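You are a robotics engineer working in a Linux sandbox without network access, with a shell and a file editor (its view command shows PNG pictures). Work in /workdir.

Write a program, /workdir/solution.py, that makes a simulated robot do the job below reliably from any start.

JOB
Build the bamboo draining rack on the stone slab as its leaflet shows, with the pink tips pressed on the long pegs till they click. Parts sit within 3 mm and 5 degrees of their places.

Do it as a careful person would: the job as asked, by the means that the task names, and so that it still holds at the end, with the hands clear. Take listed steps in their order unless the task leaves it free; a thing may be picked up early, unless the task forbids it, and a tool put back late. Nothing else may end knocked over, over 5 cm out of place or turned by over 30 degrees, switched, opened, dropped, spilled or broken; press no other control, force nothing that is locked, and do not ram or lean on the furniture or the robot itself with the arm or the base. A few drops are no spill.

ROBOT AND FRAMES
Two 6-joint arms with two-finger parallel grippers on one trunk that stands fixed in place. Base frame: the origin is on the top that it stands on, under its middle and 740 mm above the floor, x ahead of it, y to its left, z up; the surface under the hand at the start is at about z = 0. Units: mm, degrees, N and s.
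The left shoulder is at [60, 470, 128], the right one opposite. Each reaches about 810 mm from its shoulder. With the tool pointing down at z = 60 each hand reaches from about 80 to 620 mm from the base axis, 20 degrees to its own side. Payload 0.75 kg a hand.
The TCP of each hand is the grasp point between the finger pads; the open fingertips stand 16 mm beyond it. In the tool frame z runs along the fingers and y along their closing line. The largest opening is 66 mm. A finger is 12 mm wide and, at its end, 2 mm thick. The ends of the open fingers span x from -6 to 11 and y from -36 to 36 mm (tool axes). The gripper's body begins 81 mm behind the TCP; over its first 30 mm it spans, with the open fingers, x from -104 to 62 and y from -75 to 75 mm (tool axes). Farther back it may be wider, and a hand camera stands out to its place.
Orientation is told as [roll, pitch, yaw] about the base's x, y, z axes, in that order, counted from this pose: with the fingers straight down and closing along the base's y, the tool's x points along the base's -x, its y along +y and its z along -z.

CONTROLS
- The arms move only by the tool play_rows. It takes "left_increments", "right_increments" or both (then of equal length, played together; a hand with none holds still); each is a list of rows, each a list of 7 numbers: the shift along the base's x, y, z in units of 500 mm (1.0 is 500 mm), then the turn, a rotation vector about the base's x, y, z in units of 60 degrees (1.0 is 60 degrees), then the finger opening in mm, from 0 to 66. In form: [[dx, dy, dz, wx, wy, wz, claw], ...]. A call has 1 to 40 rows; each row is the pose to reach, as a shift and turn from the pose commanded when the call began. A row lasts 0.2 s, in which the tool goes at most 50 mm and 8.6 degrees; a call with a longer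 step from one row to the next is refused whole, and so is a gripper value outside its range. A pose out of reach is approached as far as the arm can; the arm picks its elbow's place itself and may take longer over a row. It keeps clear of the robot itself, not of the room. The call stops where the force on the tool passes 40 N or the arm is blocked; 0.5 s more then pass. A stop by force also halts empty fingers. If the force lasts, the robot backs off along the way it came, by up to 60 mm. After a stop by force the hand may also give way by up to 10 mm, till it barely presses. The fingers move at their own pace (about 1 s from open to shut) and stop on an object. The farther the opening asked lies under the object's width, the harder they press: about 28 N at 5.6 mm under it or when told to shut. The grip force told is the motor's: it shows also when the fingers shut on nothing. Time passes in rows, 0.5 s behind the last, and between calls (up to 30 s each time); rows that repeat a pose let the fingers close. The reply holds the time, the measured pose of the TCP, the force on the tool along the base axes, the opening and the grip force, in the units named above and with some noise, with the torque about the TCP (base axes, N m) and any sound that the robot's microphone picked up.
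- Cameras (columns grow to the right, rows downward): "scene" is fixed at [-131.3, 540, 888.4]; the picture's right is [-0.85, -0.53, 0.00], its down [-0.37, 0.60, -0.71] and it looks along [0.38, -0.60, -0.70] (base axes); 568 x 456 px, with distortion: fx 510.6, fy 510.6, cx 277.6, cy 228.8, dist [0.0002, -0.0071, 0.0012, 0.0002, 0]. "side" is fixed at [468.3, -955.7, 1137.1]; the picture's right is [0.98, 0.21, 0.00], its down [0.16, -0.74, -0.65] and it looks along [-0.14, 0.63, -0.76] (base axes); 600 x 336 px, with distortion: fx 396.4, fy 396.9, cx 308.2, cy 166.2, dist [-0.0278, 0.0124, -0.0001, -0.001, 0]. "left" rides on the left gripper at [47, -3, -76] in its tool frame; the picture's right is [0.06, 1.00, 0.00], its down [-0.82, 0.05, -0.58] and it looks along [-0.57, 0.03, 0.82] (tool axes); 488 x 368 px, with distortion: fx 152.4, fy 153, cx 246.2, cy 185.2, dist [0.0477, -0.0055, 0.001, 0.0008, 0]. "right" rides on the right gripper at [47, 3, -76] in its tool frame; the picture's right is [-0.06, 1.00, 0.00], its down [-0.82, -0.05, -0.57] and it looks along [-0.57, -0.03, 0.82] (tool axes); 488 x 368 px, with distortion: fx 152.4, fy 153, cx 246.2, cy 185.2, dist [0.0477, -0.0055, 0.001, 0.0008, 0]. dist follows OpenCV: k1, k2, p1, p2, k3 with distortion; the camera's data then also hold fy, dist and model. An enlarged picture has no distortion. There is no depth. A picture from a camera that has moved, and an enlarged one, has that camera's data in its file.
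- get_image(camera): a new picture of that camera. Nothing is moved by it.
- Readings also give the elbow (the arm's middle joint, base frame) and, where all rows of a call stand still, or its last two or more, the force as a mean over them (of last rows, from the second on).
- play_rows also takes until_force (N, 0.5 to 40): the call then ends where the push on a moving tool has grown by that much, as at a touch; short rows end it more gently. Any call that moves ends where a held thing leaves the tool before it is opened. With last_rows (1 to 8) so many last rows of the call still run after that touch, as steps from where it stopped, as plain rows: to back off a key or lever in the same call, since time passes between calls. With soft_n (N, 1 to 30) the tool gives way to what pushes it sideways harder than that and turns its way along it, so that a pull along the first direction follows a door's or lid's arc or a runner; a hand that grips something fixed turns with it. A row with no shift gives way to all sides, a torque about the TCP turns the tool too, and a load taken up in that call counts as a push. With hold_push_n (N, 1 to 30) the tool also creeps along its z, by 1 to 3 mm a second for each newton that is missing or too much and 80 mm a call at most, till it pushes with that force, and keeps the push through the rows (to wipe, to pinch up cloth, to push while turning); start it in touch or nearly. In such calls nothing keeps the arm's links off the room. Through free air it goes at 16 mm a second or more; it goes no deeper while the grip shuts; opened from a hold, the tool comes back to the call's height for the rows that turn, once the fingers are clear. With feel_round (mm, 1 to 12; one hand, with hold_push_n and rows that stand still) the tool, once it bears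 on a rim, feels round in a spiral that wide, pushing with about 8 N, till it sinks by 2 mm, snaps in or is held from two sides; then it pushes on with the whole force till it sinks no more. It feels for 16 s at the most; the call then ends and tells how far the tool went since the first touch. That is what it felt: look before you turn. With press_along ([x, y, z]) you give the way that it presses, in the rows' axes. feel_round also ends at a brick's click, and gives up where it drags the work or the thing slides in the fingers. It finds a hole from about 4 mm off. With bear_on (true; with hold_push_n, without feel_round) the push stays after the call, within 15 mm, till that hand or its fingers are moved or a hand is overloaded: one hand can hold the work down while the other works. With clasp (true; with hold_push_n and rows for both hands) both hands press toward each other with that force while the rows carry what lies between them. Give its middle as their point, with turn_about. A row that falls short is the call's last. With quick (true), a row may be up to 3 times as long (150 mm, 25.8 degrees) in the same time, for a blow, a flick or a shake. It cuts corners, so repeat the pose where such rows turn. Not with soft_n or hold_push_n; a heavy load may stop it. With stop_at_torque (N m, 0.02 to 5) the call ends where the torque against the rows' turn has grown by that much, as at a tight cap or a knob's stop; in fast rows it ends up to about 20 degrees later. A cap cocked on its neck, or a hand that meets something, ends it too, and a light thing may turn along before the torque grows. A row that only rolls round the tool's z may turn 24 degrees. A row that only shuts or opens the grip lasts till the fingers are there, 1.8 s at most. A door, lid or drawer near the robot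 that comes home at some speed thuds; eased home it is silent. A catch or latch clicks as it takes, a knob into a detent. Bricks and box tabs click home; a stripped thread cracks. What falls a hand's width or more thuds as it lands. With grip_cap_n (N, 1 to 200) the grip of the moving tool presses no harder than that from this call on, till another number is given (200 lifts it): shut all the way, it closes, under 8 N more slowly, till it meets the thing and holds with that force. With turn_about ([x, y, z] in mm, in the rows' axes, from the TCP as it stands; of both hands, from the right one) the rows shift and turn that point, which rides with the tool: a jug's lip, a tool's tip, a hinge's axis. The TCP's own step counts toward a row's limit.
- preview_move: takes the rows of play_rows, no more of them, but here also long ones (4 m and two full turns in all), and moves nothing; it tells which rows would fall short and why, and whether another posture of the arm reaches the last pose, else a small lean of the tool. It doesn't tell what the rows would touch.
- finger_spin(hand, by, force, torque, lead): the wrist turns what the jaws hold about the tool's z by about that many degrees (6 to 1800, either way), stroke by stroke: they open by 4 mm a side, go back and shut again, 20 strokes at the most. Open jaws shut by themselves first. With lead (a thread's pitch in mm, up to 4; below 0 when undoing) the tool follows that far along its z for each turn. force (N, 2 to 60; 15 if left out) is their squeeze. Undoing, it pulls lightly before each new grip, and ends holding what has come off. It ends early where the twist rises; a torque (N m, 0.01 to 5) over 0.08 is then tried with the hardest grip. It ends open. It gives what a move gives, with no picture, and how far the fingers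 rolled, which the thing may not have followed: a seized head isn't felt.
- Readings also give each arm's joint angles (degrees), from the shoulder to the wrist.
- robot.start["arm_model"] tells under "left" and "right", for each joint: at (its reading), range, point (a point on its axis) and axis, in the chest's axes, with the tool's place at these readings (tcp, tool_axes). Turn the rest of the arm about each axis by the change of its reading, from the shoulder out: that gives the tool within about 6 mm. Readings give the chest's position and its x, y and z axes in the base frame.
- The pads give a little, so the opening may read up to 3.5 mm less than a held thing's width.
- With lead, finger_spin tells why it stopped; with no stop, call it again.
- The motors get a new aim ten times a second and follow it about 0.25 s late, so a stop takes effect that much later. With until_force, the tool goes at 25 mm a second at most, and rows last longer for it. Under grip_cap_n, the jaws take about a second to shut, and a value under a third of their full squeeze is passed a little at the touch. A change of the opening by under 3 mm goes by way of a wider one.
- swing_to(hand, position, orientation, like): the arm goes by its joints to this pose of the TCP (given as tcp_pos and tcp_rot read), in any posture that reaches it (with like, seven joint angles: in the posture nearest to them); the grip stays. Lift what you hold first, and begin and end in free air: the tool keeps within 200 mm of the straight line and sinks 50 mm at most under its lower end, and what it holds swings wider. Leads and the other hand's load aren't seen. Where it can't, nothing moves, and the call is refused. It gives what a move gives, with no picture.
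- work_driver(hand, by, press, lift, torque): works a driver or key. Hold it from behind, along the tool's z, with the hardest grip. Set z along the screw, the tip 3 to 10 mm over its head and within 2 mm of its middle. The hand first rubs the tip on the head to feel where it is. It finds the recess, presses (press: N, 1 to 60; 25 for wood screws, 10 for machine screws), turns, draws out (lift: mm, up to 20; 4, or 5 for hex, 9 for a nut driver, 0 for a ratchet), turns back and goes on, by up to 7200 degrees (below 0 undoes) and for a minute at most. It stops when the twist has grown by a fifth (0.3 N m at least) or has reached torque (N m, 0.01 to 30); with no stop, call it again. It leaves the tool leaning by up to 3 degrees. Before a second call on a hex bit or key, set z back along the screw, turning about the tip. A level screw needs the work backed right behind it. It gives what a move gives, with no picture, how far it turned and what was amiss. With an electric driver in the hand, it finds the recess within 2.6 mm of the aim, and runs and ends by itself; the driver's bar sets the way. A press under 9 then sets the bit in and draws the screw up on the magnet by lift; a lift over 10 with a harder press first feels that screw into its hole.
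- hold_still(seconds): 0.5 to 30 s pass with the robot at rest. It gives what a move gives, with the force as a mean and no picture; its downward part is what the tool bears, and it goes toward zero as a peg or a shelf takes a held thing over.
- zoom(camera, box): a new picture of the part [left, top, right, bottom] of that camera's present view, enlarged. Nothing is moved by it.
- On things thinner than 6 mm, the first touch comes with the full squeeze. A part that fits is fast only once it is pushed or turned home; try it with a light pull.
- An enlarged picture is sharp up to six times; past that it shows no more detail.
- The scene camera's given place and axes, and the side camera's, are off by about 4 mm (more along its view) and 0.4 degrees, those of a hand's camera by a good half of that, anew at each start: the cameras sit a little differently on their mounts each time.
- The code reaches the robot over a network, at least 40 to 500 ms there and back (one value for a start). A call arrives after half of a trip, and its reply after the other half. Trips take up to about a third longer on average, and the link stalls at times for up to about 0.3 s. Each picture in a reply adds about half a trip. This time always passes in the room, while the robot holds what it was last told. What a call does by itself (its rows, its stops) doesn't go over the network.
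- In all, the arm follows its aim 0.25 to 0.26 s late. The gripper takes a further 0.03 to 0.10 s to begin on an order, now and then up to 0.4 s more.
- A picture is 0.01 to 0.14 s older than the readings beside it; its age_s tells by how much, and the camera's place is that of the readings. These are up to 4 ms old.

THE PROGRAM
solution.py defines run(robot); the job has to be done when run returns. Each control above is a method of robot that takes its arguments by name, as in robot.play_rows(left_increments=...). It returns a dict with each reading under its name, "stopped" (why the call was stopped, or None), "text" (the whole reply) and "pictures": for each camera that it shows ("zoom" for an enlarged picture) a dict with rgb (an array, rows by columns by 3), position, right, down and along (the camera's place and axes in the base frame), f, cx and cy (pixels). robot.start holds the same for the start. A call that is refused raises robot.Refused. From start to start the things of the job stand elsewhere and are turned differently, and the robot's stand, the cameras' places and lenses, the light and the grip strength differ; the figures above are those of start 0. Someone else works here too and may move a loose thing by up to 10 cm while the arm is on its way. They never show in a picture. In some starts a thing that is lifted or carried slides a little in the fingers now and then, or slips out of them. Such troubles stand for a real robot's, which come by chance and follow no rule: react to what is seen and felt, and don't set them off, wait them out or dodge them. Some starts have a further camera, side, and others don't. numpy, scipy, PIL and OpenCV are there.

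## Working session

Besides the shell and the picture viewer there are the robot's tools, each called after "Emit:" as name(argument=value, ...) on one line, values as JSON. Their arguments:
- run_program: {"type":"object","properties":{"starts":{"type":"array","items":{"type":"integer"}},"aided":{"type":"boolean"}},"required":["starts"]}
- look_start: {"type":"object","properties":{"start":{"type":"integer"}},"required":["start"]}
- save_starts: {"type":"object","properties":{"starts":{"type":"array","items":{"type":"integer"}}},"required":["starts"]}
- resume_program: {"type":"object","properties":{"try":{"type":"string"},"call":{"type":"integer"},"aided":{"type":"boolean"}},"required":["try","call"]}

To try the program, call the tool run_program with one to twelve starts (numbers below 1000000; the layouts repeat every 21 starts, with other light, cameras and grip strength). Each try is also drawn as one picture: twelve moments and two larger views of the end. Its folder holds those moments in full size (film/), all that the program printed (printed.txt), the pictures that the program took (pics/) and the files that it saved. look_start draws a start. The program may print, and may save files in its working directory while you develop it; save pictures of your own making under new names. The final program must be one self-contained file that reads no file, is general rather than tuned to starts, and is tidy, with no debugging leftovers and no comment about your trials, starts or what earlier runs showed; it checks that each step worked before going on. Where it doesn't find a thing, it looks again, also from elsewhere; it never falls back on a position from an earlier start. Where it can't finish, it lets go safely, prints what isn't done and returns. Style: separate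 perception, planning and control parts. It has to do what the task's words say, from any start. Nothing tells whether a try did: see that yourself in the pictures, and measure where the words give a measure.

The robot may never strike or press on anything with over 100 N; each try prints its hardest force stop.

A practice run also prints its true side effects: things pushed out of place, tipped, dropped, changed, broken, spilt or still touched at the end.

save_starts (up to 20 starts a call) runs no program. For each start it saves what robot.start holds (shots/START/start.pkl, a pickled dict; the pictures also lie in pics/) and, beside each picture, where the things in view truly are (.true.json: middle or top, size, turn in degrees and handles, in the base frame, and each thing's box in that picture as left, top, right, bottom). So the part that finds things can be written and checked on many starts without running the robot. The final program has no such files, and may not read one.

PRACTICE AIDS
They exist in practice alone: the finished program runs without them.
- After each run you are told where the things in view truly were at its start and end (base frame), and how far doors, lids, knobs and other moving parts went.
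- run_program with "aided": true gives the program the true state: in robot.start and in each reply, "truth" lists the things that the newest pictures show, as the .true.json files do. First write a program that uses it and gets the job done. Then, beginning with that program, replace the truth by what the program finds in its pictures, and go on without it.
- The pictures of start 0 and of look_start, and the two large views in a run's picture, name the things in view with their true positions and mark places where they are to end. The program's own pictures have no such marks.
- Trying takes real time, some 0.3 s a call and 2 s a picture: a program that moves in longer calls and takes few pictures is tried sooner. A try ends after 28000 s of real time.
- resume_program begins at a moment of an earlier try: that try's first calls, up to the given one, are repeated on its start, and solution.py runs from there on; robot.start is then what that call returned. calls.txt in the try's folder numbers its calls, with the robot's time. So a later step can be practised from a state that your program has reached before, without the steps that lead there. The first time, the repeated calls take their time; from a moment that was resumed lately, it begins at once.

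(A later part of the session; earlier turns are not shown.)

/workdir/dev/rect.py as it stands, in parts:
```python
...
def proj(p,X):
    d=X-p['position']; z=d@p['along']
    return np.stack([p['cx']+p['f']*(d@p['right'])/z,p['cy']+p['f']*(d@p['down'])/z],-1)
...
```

View /tmp/m.png

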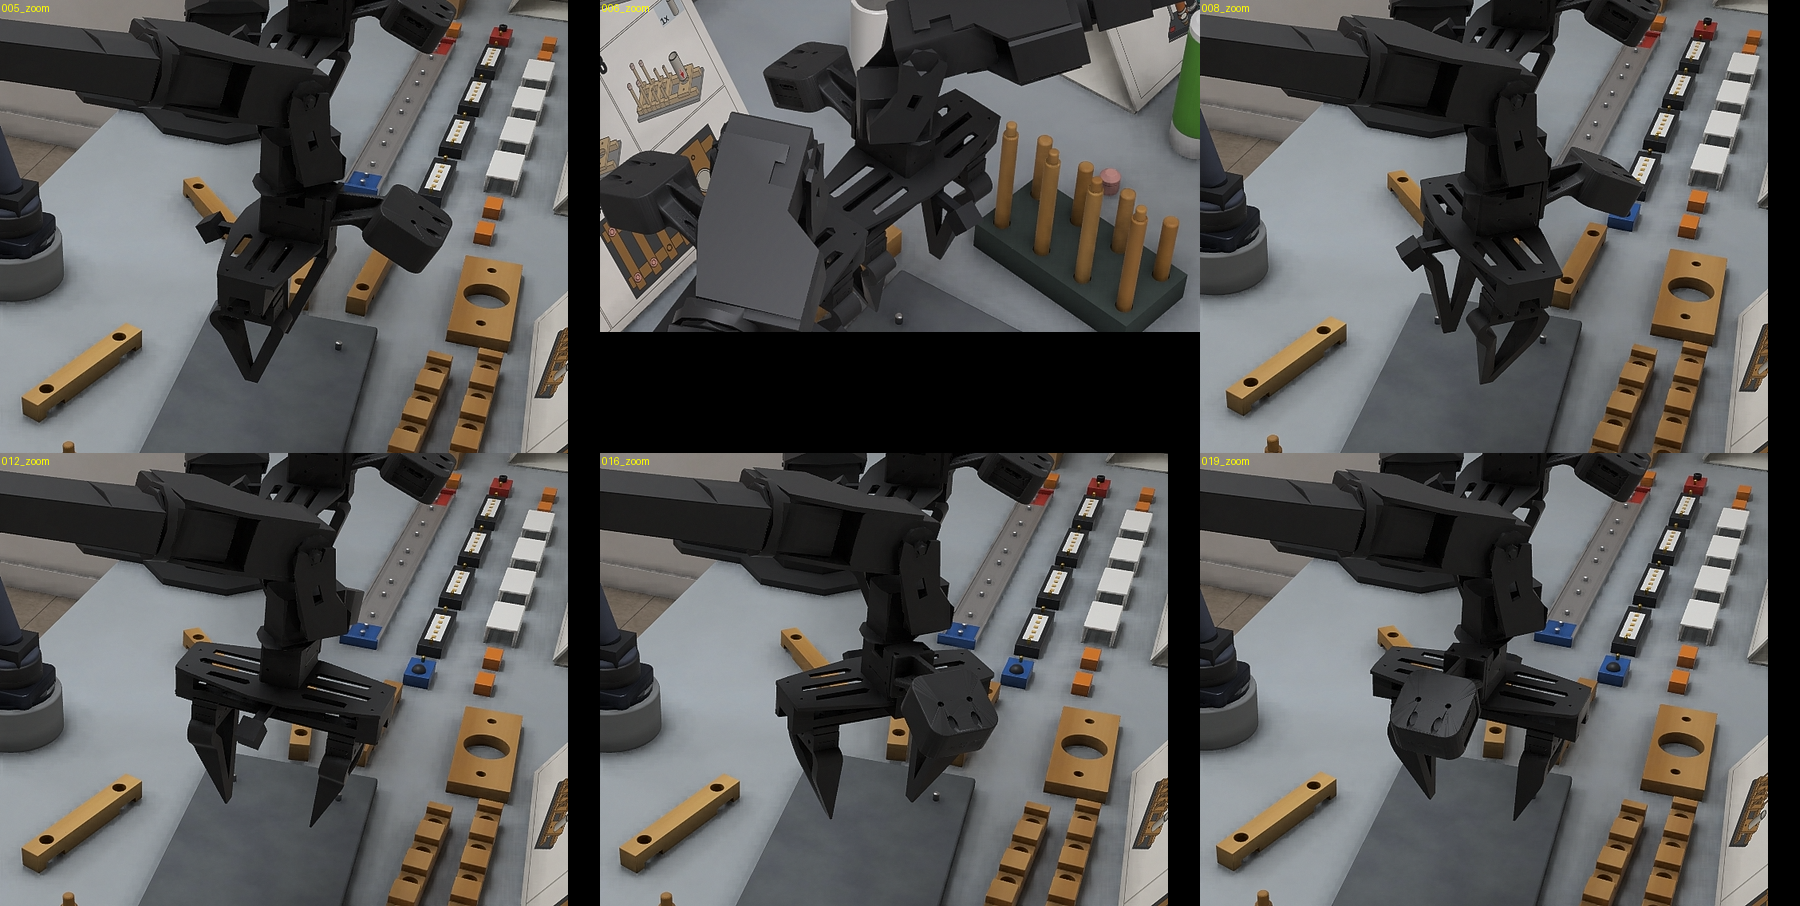

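View /tmp/m1.png

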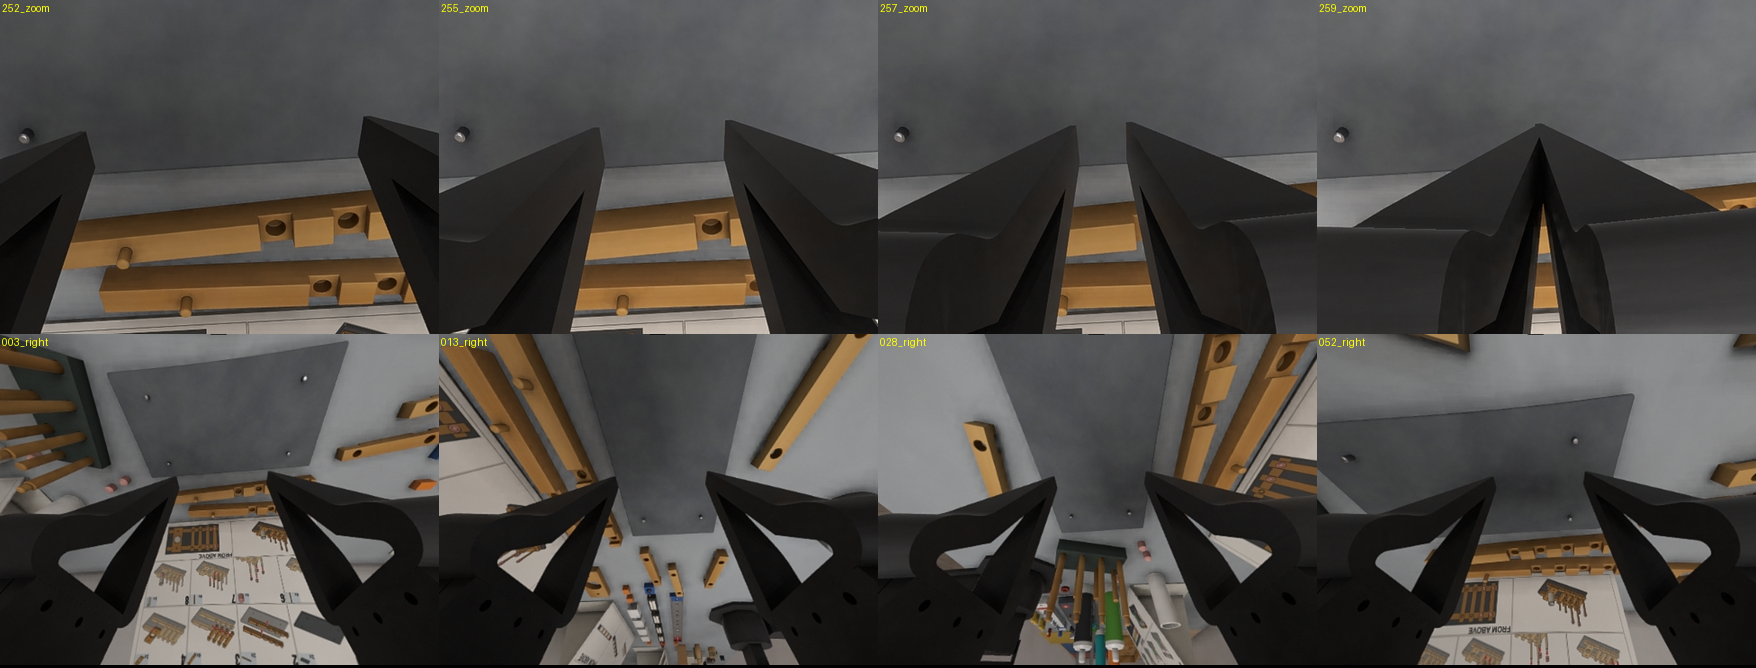

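```bash
mkdir -p /workdir/src; cd /workdir; cat > src/00_math.py <<'EOF'
"""Builds the bamboo draining rack on its slab with two soft arms and their hand cameras.

Perception fits edge models of the parts to the pictures and keeps all poses, with each arm's
calibration, in one Kalman filter. Planning picks clear, reachable grasps. Control closes the
loop over the joints' friction and feels the parts home. Units are mm, radians and N.
"""
import cv2
import numpy as np
from scipy.spatial.transform import Rotation

cv2.setNumThreads(1)

DEG = np.pi / 180
UP = np.array([0.0, 0.0, 1.0])
TOOL_DOWN = np.diag([-1.0, 1.0, -1.0])


# ======================================================================== poses

def unit(v):
    return v / np.maximum(np.linalg.norm(v, axis=-1, keepdims=True), 1e-9)


def wrap(angle):
    return (angle + np.pi) % (2 * np.pi) - np.pi


def skew(v):
    return np.array([[0, -v[2], v[1]], [v[2], 0, -v[0]], [-v[1], v[0], 0]])


def turn(rotvec):
    return cv2.Rodrigues(np.asarray(rotvec, float).reshape(3, 1))[0]


def turn_of(matrix):
    return Rotation.from_matrix(matrix).as_rotvec()


def pose(position=(0, 0, 0), rotation=None):
    result = np.eye(4)
    result[:3, 3] = position
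    if rotation is not None:
        result[:3, :3] = rotation
    return result


def flat(x, y, z=0.0, yaw=0.0):
    return pose((x, y, z), turn(UP * yaw))


def yaw_of(frame):
    return np.arctan2(frame[1, 0], frame[0, 0])


def tilt_of(frame):
    return np.arccos(np.clip(frame[2, 2], -1, 1))


def inverse(frame):
    return pose(-frame[:3, :3].T @ frame[:3, 3], frame[:3, :3].T)


def from_twist(twist):
    return pose(twist[:3], turn(twist[3:]))


def to_twist(frame):
    return np.r_[frame[:3, 3], turn_of(frame[:3, :3])]


def carry(frame, points):
    return np.asarray(points, float) @ frame[:3, :3].T + frame[:3, 3]


def adjoint(frame):
    """Maps a small motion in the frame's own axes to one about the base's origin."""
    result = np.zeros((6, 6))
    result[:3, :3] = result[3:, 3:] = frame[:3, :3]
    result[:3, 3:] = skew(frame[:3, 3]) @ frame[:3, :3]
    return result


def spread(shift, angle):
    """Six standard deviations from those of the shift (mm) and of the turn (degrees)."""
    return np.r_[np.broadcast_to(shift, 3), np.broadcast_to(angle, 3) * DEG]

EOF
cat > src/10_shapes.py <<'EOF'

# ======================================================================== perception: shapes

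def tone(rgb):
    """Brightness and two hues on a log scale, so that exposure and colour cast only shift them."""
    logs = np.log(np.asarray(rgb, np.float32) + 10)
    red, green, blue = logs[..., 0], logs[..., 1], logs[..., 2]
    return np.stack([(red + green + blue) / 6, red - blue, (2 * green - red - blue) * 0.7], -1)


TABLE, STONE, BAMBOO, PINK, WHITE, GREEN, STEEL = range(7)
TONES = tone([(150, 152, 155), (88, 90, 94), (205, 152, 85), (210, 145, 140), (215, 212, 208),
              (58, 68, 64), (150, 150, 150)])


class Shape:
    """A rigid part as boxes and upright cones, with points along the edges that it can show."""

    STEP = 1.5

    def __init__(self, material):
        self.material = material
        self.boxes, self.cones, self.holes, self.rows = [], [], [], []

    def add_box(self, low, high):
        self.boxes.append((low, high))

    def add_line(self, start, end, face=(0, 0, 0), other=(0, 0, 0), fillet=0.0, margin=1.0):
        """A straight edge; a rounded one is given with the normals of the faces that it joins."""
        start, end = np.array(start, float), np.array(end, float)
        length = np.linalg.norm(end - start)
        along = (end - start) / length
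        inset = fillet * (np.array(face) + other)
        for s in np.arange(margin + self.STEP / 2, length - margin, self.STEP):
            self.rows.append(np.r_[start + s * along - inset, along, face, other, fillet, 0])

    def add_ring(self, x, y, z, radius):
        count = int(max(12, 2 * np.pi * radius / self.STEP))
        for angle in np.arange(count) * 2 * np.pi / count:
            c, s = np.cos(angle), np.sin(angle)
            self.rows.append(np.r_[x + radius * c, y + radius * s, z, -s, c, 0, np.zeros(8)])

    def add_hole(self, x, y, z, radius):
        self.holes.append((x, y, z, radius))
        self.add_ring(x, y, z, radius)

    def add_turned(self, x, y, profile, material=None):
        """A turned solid from its (radius, height) profile, bottom first."""
        for (r0, z0), (r1, z1) in zip(profile, profile[1:]):
            if z1 > z0:
                self.cones.append((x, y, r0, z0, r1, z1, self.material if material is None else material))
            if z1 > z0 and r0 == r1:
                for z in np.arange(z0 + self.STEP / 2, z1, self.STEP):
                    for side in (-1, 1):
                        self.rows.append(np.r_[x, y, z, UP, np.zeros(6), r0, side])
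        for radius, z in profile:
            self.add_ring(x, y, z, radius)

    def add_prism(self, outline, half_width, fillet):
        """The edges of an anticlockwise outline in x and z, drawn out along y."""
        corners = np.array([(x, 0, z) for x, z in outline], float)
        across = np.array([0.0, 1.0, 0.0])
        for before, here, after in zip(np.roll(corners, 1, 0), corners, np.roll(corners, -1, 0)):
            face, last = unit(np.cross(across, after - here)), unit(np.cross(across, here - before))
            for side in (-across, across):
                self.add_line(here + side * half_width, after + side * half_width, face, side, fillet)
            if last @ (after - here) < 0:
                self.add_line(here - across * half_width, here + across * half_width, face, last, fillet)

    def add_block(self, half_length, half_width, low, high, fillet):
        self.add_box((-half_length, -half_width, low), (half_length, half_width, high))
        self.add_prism([(-half_length, low), (half_length, low), (half_length, high), (-half_length, high)],
                       half_width, fillet)

    def finish(self):
        self.rows = np.array(self.rows)
        self.rank = (np.arange(len(self.rows)) * 0.618034) % 1
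        self.boxes = np.array(self.boxes, float).reshape(-1, 2, 3)
        corners = [c for box in self.boxes for c in box]
        for x, y, r0, z0, r1, z1, _ in self.cones:
            corners += [(x - max(r0, r1), y - max(r0, r1), z0), (x + max(r0, r1), y + max(r0, r1), z1)]
        self.low, self.high = np.min(corners, 0), np.max(corners, 0)
        self.middle, self.radius = (self.low + self.high) / 2, np.linalg.norm(self.high - self.low) / 2
        return self

    def edges(self, eye):
        """Edge points and their tangents as seen from the eye, all in the part's own frame."""
        centre, along, face, other = (self.rows[:, i:i + 3] for i in (0, 3, 6, 9))
        radius, side = self.rows[:, 12:13], self.rows[:, 13:14]
        sight = eye - centre
        normal = unit(np.cross(along, sight))
        outward = (face + other) / np.sqrt(2)
        normal *= np.where(side != 0, side, np.sign(np.sum(normal * outward, 1, keepdims=True)))
        both = (np.sum(face * sight, 1) > 0) & (np.sum(other * sight, 1) > 0)
        normal[both] = outward[both]
        return centre + radius * normal, along

    def cast(self, eye, rays):
        """For each ray: distance to the first hit, the normal there and the material."""
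        depth = np.full(len(rays), np.inf)
        normal = np.zeros((len(rays), 3))
        material = np.full(len(rays), self.material)
        safe = np.where(np.abs(rays) < 1e-9, 1e-9, rays)
        for low, high in self.boxes:
            a, b = (low - eye) / safe, (high - eye) / safe
            near = np.minimum(a, b)
            enter = near.max(1)
            hit = np.flatnonzero((enter < np.maximum(a, b).min(1)) & (enter > 0) & (enter < depth))
            axis = near[hit].argmax(1)
            depth[hit], normal[hit] = enter[hit], -np.eye(3)[axis] * np.sign(safe[hit])
        for x, y, r0, z0, r1, z1, stuff in self.cones:
            origin = eye - (x, y, z0)
            slope = (r1 - r0) / (z1 - z0)
            base = r0 + slope * origin[2]
            a = safe[:, 0] ** 2 + safe[:, 1] ** 2 - (slope * safe[:, 2]) ** 2
            b = safe[:, :2] @ origin[:2] - base * slope * safe[:, 2]
            square = b * b - a * (origin[:2] @ origin[:2] - base * base)
            wall = (-b - np.sqrt(np.abs(square))) / np.where(np.abs(a) < 1e-12, 1e-12, a)
            height = origin[2] + wall * safe[:, 2]
            hit = (square > 0) & (height > 0) & (height < z1 - z0) & (wall > 0) & (wall < depth)
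            outward = unit(origin[:2] + wall[hit, None] * safe[hit, :2])
            depth[hit], material[hit] = wall[hit], stuff
            normal[hit] = unit(np.c_[outward, np.full(len(outward), -slope)])
            for level, radius, sign in ((z1 - z0, r1, 1), (0, r0, -1)):
                lid = (level - origin[2]) / safe[:, 2]
                inside = np.sum((origin[:2] + lid[:, None] * safe[:, :2]) ** 2, 1) < radius ** 2
                hit = inside & (lid > 0) & (lid < depth)
                depth[hit], normal[hit], material[hit] = lid[hit], UP * sign, stuff
        hit = np.flatnonzero(np.isfinite(depth))
        points = eye + depth[hit, None] * rays[hit]
        for x, y, z, radius in self.holes:
            inside = (np.hypot(points[:, 0] - x, points[:, 1] - y) < radius) & (np.abs(points[:, 2] - z) < 0.1)
            normal[hit[inside]] = -UP
        return depth, normal, material


SLAB_TOP, PIN_HEIGHT, PIN_X, GAUGE = 14.0, 8.0, 112.5, 50.0
RAIL_HEIGHT, NOTCH_FLOOR, NOTCHES, DOWEL_X, DOWEL_HEIGHT = 24.0, 14.0, (-135.0, -90.0, -45.0, 0.0), 95.0, 13.0
BAR_HEIGHT, PLATE_HEIGHT = 20.0, 14.0
LONG_PEG, SHORT_PEG, SPIGOT = 125.0, 80.0, 10.0
HOLDER_TOP, HOLDER_FLOOR, HOLDER_PITCH, HOLDER_ROWS = 28.0, 6.0, 41.0, 22.0
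TIP_RADIUS, TIP_HEIGHT = 8.5, 18.0
CUP_RADIUS, CUP_HEIGHT = 22.0, 106.0
EASED = 0.3


def slab_shape():
    shape = Shape(STONE)
    shape.add_box((-159.7, -79.7, 4), (159.7, 79.7, SLAB_TOP - 0.3))
    for s in (-1, 1):
        shape.add_line((-160, s * 80, SLAB_TOP), (160, s * 80, SLAB_TOP), UP, (0, s, 0), 2.0, 6)
        shape.add_line((s * 160, -80, SLAB_TOP), (s * 160, 80, SLAB_TOP), UP, (s, 0, 0), 2.0, 6)
        for x in (-PIN_X, PIN_X):
            top = SLAB_TOP + PIN_HEIGHT
            shape.add_turned(x, s * GAUGE, [(3, SLAB_TOP), (3, top - 1), (2, top)], STEEL)
    return shape.finish()


def rail_shape():
    shape = Shape(BAMBOO)
    outline, ends = [(-155, 0), (155, 0), (155, RAIL_HEIGHT)], [155]
    for x in NOTCHES[::-1]:
        outline += [(x + 10.5, RAIL_HEIGHT), (x + 10.5, NOTCH_FLOOR), (x - 10.5, NOTCH_FLOOR), (x - 10.5, RAIL_HEIGHT)]
        ends += [x + 10.5, x - 10.5]
        shape.add_hole(x, 0, NOTCH_FLOOR, 6.5)
    shape.add_prism(outline + [(-155, RAIL_HEIGHT)], 11, EASED)
    shape.add_box((-155, -11, 0), (155, 11, NOTCH_FLOOR))
    for high, low in np.reshape(ends + [-155], (-1, 2)):
        shape.add_box((low, -11, 0), (high, 11, RAIL_HEIGHT))
    top = RAIL_HEIGHT + DOWEL_HEIGHT
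    shape.add_turned(DOWEL_X, 0, [(4, RAIL_HEIGHT), (4, top - 1), (3, top)])
    return shape.finish()


def bar_shape():
    shape = Shape(BAMBOO)
    outline, lap = [(72, 0), (72, BAR_HEIGHT), (-72, BAR_HEIGHT), (-72, 0)], BAR_HEIGHT / 2
    for x in (-GAUGE, GAUGE):
        outline += [(x - 11.5, 0), (x - 11.5, lap), (x + 11.5, lap), (x + 11.5, 0)]
        shape.add_hole(x, 0, BAR_HEIGHT, 6.5)
    shape.add_prism(outline, 10, EASED)
    shape.add_box((-72, -10, lap), (72, 10, BAR_HEIGHT))
    for low, high in ((-72, -GAUGE - 11.5), (11.5 - GAUGE, GAUGE - 11.5), (GAUGE + 11.5, 72)):
        shape.add_box((low, -10, 0), (high, 10, lap))
    return shape.finish()


def plate_shape():
    shape = Shape(BAMBOO)
    shape.add_block(72, 29, 0, PLATE_HEIGHT, EASED)
    for x, radius in ((-GAUGE, 4.7), (0, 22.5), (GAUGE, 4.7)):
        shape.add_hole(x, 0, PLATE_HEIGHT, radius)
    return shape.finish()


def peg_shape(length):
    shape = Shape(BAMBOO)
    if length == LONG_PEG:
        neck = length - SPIGOT
        top = [(6, neck - 1), (5, neck), (4, neck), (4, length - 1), (3, length)]
    else:
        top = [(6, length - 1.5), (4.5, length)]
    shape.add_turned(0, 0, [(4.5, 0), (6, 1.5)] + top)
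    return shape.finish()


def holder_shape():
    shape = Shape(GREEN)
    shape.add_block(82, 40, 0, HOLDER_TOP, 0.0)
    return shape.finish()


def tip_shape():
    shape = Shape(PINK)
    shape.add_turned(0, 0, [(TIP_RADIUS, 0), (TIP_RADIUS, TIP_HEIGHT - 4), (4.5, TIP_HEIGHT)])
    return shape.finish()


def cup_shape():
    shape = Shape(WHITE)
    shape.add_turned(0, 0, [(CUP_RADIUS - 2, 0), (CUP_RADIUS, 2), (CUP_RADIUS, CUP_HEIGHT)])
    shape.add_hole(0, 0, CUP_HEIGHT, CUP_RADIUS - 3)
    return shape.finish()


SHAPES = {"slab": slab_shape(), "rail": rail_shape(), "bar": bar_shape(), "plate": plate_shape(),
          "long peg": peg_shape(LONG_PEG), "short peg": peg_shape(SHORT_PEG), "holder": holder_shape(),
          "tip": tip_shape(), "cup": cup_shape()}

EOF
cat > src/20_edges.py <<'EOF'

# ======================================================================== perception: pictures

class Picture:
    """One picture with its lens and with the camera's pose as the robot tells it."""

    def __init__(self, data):
        self.rgb = np.ascontiguousarray(data["rgb"])
        self.size = np.array(self.rgb.shape[1::-1])
        self.focal = np.array([data["f"], data.get("fy", data["f"])])
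        self.centre = np.array([data["cx"], data["cy"]])
        self.dist = np.array(data.get("dist", np.zeros(5)), float)
        axes = np.array([data["right"], data["down"], data["along"]], float).T
        self.told = pose(data["position"], Rotation.from_matrix(axes).as_matrix())
        self.smooth = cv2.GaussianBlur(self.rgb.astype(np.float32), (0, 0), 0.7)
        self.tones = tone(self.smooth)
        self.hidden = np.zeros(self.rgb.shape[:2], np.uint8)

    def project(self, points):
        """Pixels of points given in the camera's axes; those far outside the view stay outside."""
        ratio = points[..., :2] / np.maximum(points[..., 2:], 1e-3)
        x, y = ratio[..., 0], ratio[..., 1]
        k1, k2, p1, p2 = self.dist[:4]
        r2 = np.minimum(x * x + y * y, 5.0)
        gain, xy = 1 + k1 * r2 + k2 * r2 * r2, np.clip(x * y, -5, 5)
        bent = np.stack([x * gain + 2 * p1 * xy + p2 * (r2 + 2 * np.minimum(x * x, 5)),
                         y * gain + 2 * p2 * xy + p1 * (r2 + 2 * np.minimum(y * y, 5))], -1)
        return bent * self.focal + self.centre

    def rays(self, pixels):
        matrix = np.array([[self.focal[0], 0, self.centre[0]], [0, self.focal[1], self.centre[1]], [0, 0, 1]])
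        ratio = cv2.undistortPoints(np.reshape(pixels, (-1, 1, 2)).astype(float), matrix, self.dist)[:, 0]
        return unit(np.c_[ratio, np.ones(len(ratio))])

    def slopes(self, points):
        """Pixels, and how they move with the points (n by 2 by 3)."""
        pixels = self.project(points)
        return pixels, np.stack([(self.project(points + step) - pixels) / 0.01 for step in np.eye(3) * 0.01], -1)

    def shows(self, pixels, border=2):
        inside = np.all((pixels >= border) & (pixels <= self.size - 1 - border), -1)
        index = np.clip(np.rint(pixels), 0, self.size - 1).astype(int)
        return inside & (self.hidden[index[..., 1], index[..., 0]] == 0)

    @staticmethod
    def sample(image, pixels):
        return cv2.remap(image, pixels.astype(np.float32), None, cv2.INTER_LINEAR, borderMode=cv2.BORDER_REPLICATE)


def trace(placed, eye, rays):
    """Casts rays into a list of (shape, pose): distance, index of the thing hit and expected tone."""
    depth = np.where(rays[:, 2] < -1e-6, -eye[2] / np.minimum(rays[:, 2], -1e-6), 1e5)
    owner, material, upness = np.full(len(rays), -1), np.full(len(rays), TABLE), np.ones(len(rays))
    for index, (shape, frame) in enumerate(placed):
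        offset = carry(frame, shape.middle) - eye
        near = np.flatnonzero(offset @ offset - (rays @ offset) ** 2 < shape.radius ** 2)
        if len(near):
            far, normal, stuff = shape.cast(carry(inverse(frame), eye), rays[near] @ frame[:3, :3])
            first = far < depth[near]
            hit = near[first]
            depth[hit], owner[hit], material[hit] = far[first], index, stuff[first]
            upness[hit] = normal[first] @ frame[2, :3]
    tones = TONES[material].copy()
    tones[:, 0] += 0.22 * (upness - 1)
    return depth, owner, material, tones


class Edges:
    """The edge points that a picture should show of some things, with the change of tone across each."""

    def __init__(self, picture, camera, placed, wanted, spacing=5.0):
        self.picture = picture
        to_camera, eye = inverse(camera), camera[:3, 3]
        parts = [np.zeros((0, 11))]
        for index in wanted:
            shape, frame = placed[index]
            local, along = shape.edges(carry(inverse(frame), eye))
            seen, tangent = carry(to_camera @ frame, local), along @ (to_camera @ frame)[:3, :3].T
            pixels = picture.project(seen)
            step = picture.project(seen + tangent * shape.STEP) - pixels
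            length = np.linalg.norm(step, axis=1)
            keep = picture.shows(pixels, 3) & (seen[:, 2] > 20) & (shape.rank < length / spacing)
            parts.append(np.c_[np.full(len(local), index), local, seen, pixels, unit(step)][keep])
        rows = np.vstack(parts)
        owner, seen, pixels, tangent = rows[:, 0].astype(int), rows[:, 4:7], rows[:, 7:9], rows[:, 9:11]
        normal = np.c_[-tangent[:, 1], tangent[:, 0]]
        distance = np.linalg.norm(seen, axis=1)
        scale = np.linalg.norm(np.einsum("ni,nij->nj", normal, picture.slopes(seen)[1]), axis=1)
        across = unit(np.einsum("ni,nij->nj", normal, picture.slopes(seen)[1]))
        gap = np.maximum(0.75, 1.2 / scale)[:, None] * across
        rays = unit(np.vstack([seen - gap, seen + gap])) @ camera[:3, :3].T
        depth, hit, material, tones = (a.reshape(2, len(rows), *a.shape[1:]) for a in trace(placed, eye, rays))
        slack = 1.5 + 4 * np.linalg.norm(gap, axis=1)
        own = np.any((hit == owner) & (np.abs(depth - distance) < 2 * slack), 0)
        change = tones[1] - tones[0]
        contrast = np.linalg.norm(change, axis=1)
        plain = (material[0] == material[1]) & (material[0] != BAMBOO) & (material[0] != WHITE)
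        keep = own & np.all(depth > distance - slack, 0) & (contrast > 0.12) & ~plain & np.all(material != STEEL, 0)
        self.owner, self.local, self.pixels = owner[keep], rows[keep, 1:4], pixels[keep]
        self.normal, self.tangent, self.scale = normal[keep], tangent[keep], scale[keep]
        self.contrast, self.change = contrast[keep], unit(change[keep])
        self.outline = (material[0] != material[1])[keep]

    def __len__(self):
        return len(self.owner)

    def search(self, reach):
        """Looks across each point for steps of the expected kind: their offsets and strengths, best four."""
        offsets = np.arange(-reach - 2, reach + 2.1, 0.5)
        line = self.pixels[:, None] + offsets[:, None] * self.normal[:, None]
        tones, colours = (sum(Picture.sample(image, line + s * self.tangent[:, None]) for s in (-1.2, 0, 1.2)) / 3
                          for image in (self.picture.tones, self.picture.smooth))
        level = np.einsum("nkc,nc->nk", tones, self.change)
        strength = (level[:, 6:] - level[:, :-6]) / self.contrast[:, None]
        peak = (strength[:, 1:-1] >= strength[:, :-2]) & (strength[:, 1:-1] > strength[:, 2:])
        strength = np.where(peak & self.picture.shows(line[:, 4:-4]), strength[:, 1:-1], 0)
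        best = np.argsort(-strength, 1)[:, :4]
        row, at = np.arange(len(self))[:, None], best + 4
        step = colours[row, at + 4] - colours[row, at - 4]
        window = np.einsum("nmkc,nmc->nmk", colours[row[..., None], at[..., None] + np.arange(-4, 5)], step)
        rise = np.maximum(np.diff(window, axis=-1), 0) ** 2 + 1e-9
        fine = (rise * np.arange(-3.5, 4)).sum(-1) / rise.sum(-1)
        return offsets[at] + 0.5 * fine, np.minimum(strength[row, best], 1.0)

EOF
cat > dev/geo.py <<'EOF'
import sys,json,glob,numpy as np,cv2
from PIL import Image
exec(open('/workdir/src/00_math.py').read()+open('/workdir/src/10_shapes.py').read()+open('/workdir/src/20_edges.py').read())
def load(f):
    p=json.load(open(f[:-4]+'.json')); p['rgb']=np.array(Image.open(f).convert('RGB')); return Picture(p)
def truth(k):
    th={}
    for f in glob.glob(f'/workdir/shots/{k}/pics/*.true.json'):
        for t in json.load(open(f))['things']: th[(t['name'],tuple(t['centre']))]=t
    out=[];pegs=[]
    for t in th.values():
        n=t['name'];c=t['centre'];y=t['yaw']*DEG
        kind={'drip slab':'slab','notched rail':'rail','cross bar':'bar','cup plate':'plate','chopstick cup':'cup'}.get(n,n)
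        if kind not in SHAPES: print('??',t); continue
        if kind in('bar','plate'): y+=np.pi/2
        out.append([kind,flat(c[0],c[1],t['foot_top_z'][0],y)])
        if 'peg' in kind: pegs.append((c[0],c[1],y))
    if len(pegs)==8:
        m=np.mean(pegs,0); out.append(['holder',flat(m[0],m[1],0,m[2]+np.pi/2)])
    return out
def fit(pics,things,reaches=(30,16,8,4,3,3,3),camsig=spread(5,0.5),C=None):
    n=len(things); x=np.zeros(6+6*n)
    sig=np.r_[camsig,np.concatenate([spread([.5,.5,.02],[1.5,1.5,1e-3]) if 'peg' in k else spread([10,10,1e-3],[1e-3,1e-3,1e-3 if k!='holder' else 1]) if k in('tip','cup','holder') else spread([.4,.4,1e-3],[1e-3,1e-3,.4]) for k,_ in things])]
    for reach in reaches:
        H=np.diag(1/sig**2); g=-x/sig**2; res=[]
        placed=[(SHAPES[k],T@from_twist(x[6+6*i:12+6*i])) for i,(k,T) in enumerate(things)]
        for p in pics:
            cam=p.told@from_twist(x[:6])
            e=Edges(p,cam,placed,range(n),3)
            if not len(e): res.append(None); continue
            off,st=e.search(reach)
            j=np.argmax(st*np.exp(-.5*(off/(reach*.6))**2),1); r=off[np.arange(len(e)),j]; s=st[np.arange(len(e)),j]
            W=np.array([carry(placed[o][1],l) for o,l in zip(e.owner,e.local)])
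            _,D=p.slopes(carry(inverse(cam),W)); gr=np.einsum('ni,nij->nj',e.normal,D)@cam[:3,:3].T
            row=np.c_[gr,np.cross(W,gr)]
            J=np.zeros((len(e),len(x))); J[:,:6]=-row@adjoint(cam)
            for i in set(e.owner): J[e.owner==i,6+6*i:12+6*i]=row[e.owner==i]@adjoint(placed[i][1])
            w=(s>.25)/(1+(r/(reach*.4))**2)/max(1,reach/4)**2
            H+=J.T@(J*w[:,None]); g+=J.T@(w*r); res.append((e,r,s,cam))
        x+=np.linalg.solve(H,g)
    return x,res,placed
def overlay(p,rs,k=2):
    im=cv2.resize(p.rgb,None,fx=k,fy=k,interpolation=cv2.INTER_CUBIC)
    if rs:
        e,r,s=rs[:3]
        for px,n,rr,ss in zip(e.pixels,e.normal,r,s):
            a=(px+.5)*k-.5; b=(px+n*rr+.5)*k-.5
            if ss>.25: cv2.line(im,tuple((a*16).astype(int)),tuple((b*16).astype(int)),(255,0,0),1,cv2.LINE_AA,4)
            cv2.circle(im,tuple((a*16).astype(int)),14,(0,255,0) if ss>.25 else (0,0,255),-1,cv2.LINE_AA,4)
    return im
def sheet(ims,cols,f='/tmp/m.png'):
    h=max(i.shape[0] for i in ims);w=max(i.shape[1] for i in ims)
    W=np.zeros((h*((len(ims)+cols-1)//cols),w*cols,3),np.uint8)
    for j,i in enumerate(ims): W[j//cols*h:j//cols*h+i.shape[0],j%cols*w:j%cols*w+i.shape[1]]=i
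    Image.fromarray(W).save(f)
if __name__=='__main__':
    k=int(sys.argv[1]); fs=sorted(glob.glob(f'/workdir/runs/004_start{k}/pics/*zoom.png')); pics=[load(f) for f in fs]
    th=truth(k)
    x,res,placed=fit(pics,th)
    print(x[:3],x[3:6]/DEG)
    sheet([overlay(pics[i],res[i],1.6) for i in map(int,sys.argv[2:])],2)
EOF
time python3 dev/geo.py 12 4 6 9 11
```

```text
[ -1.77907143  -4.9232201  -12.36257722] [0.00791683 0.18179151 0.03484318]
real	0m7.063s
user	0m9.834s
sys	0m1.084s
```

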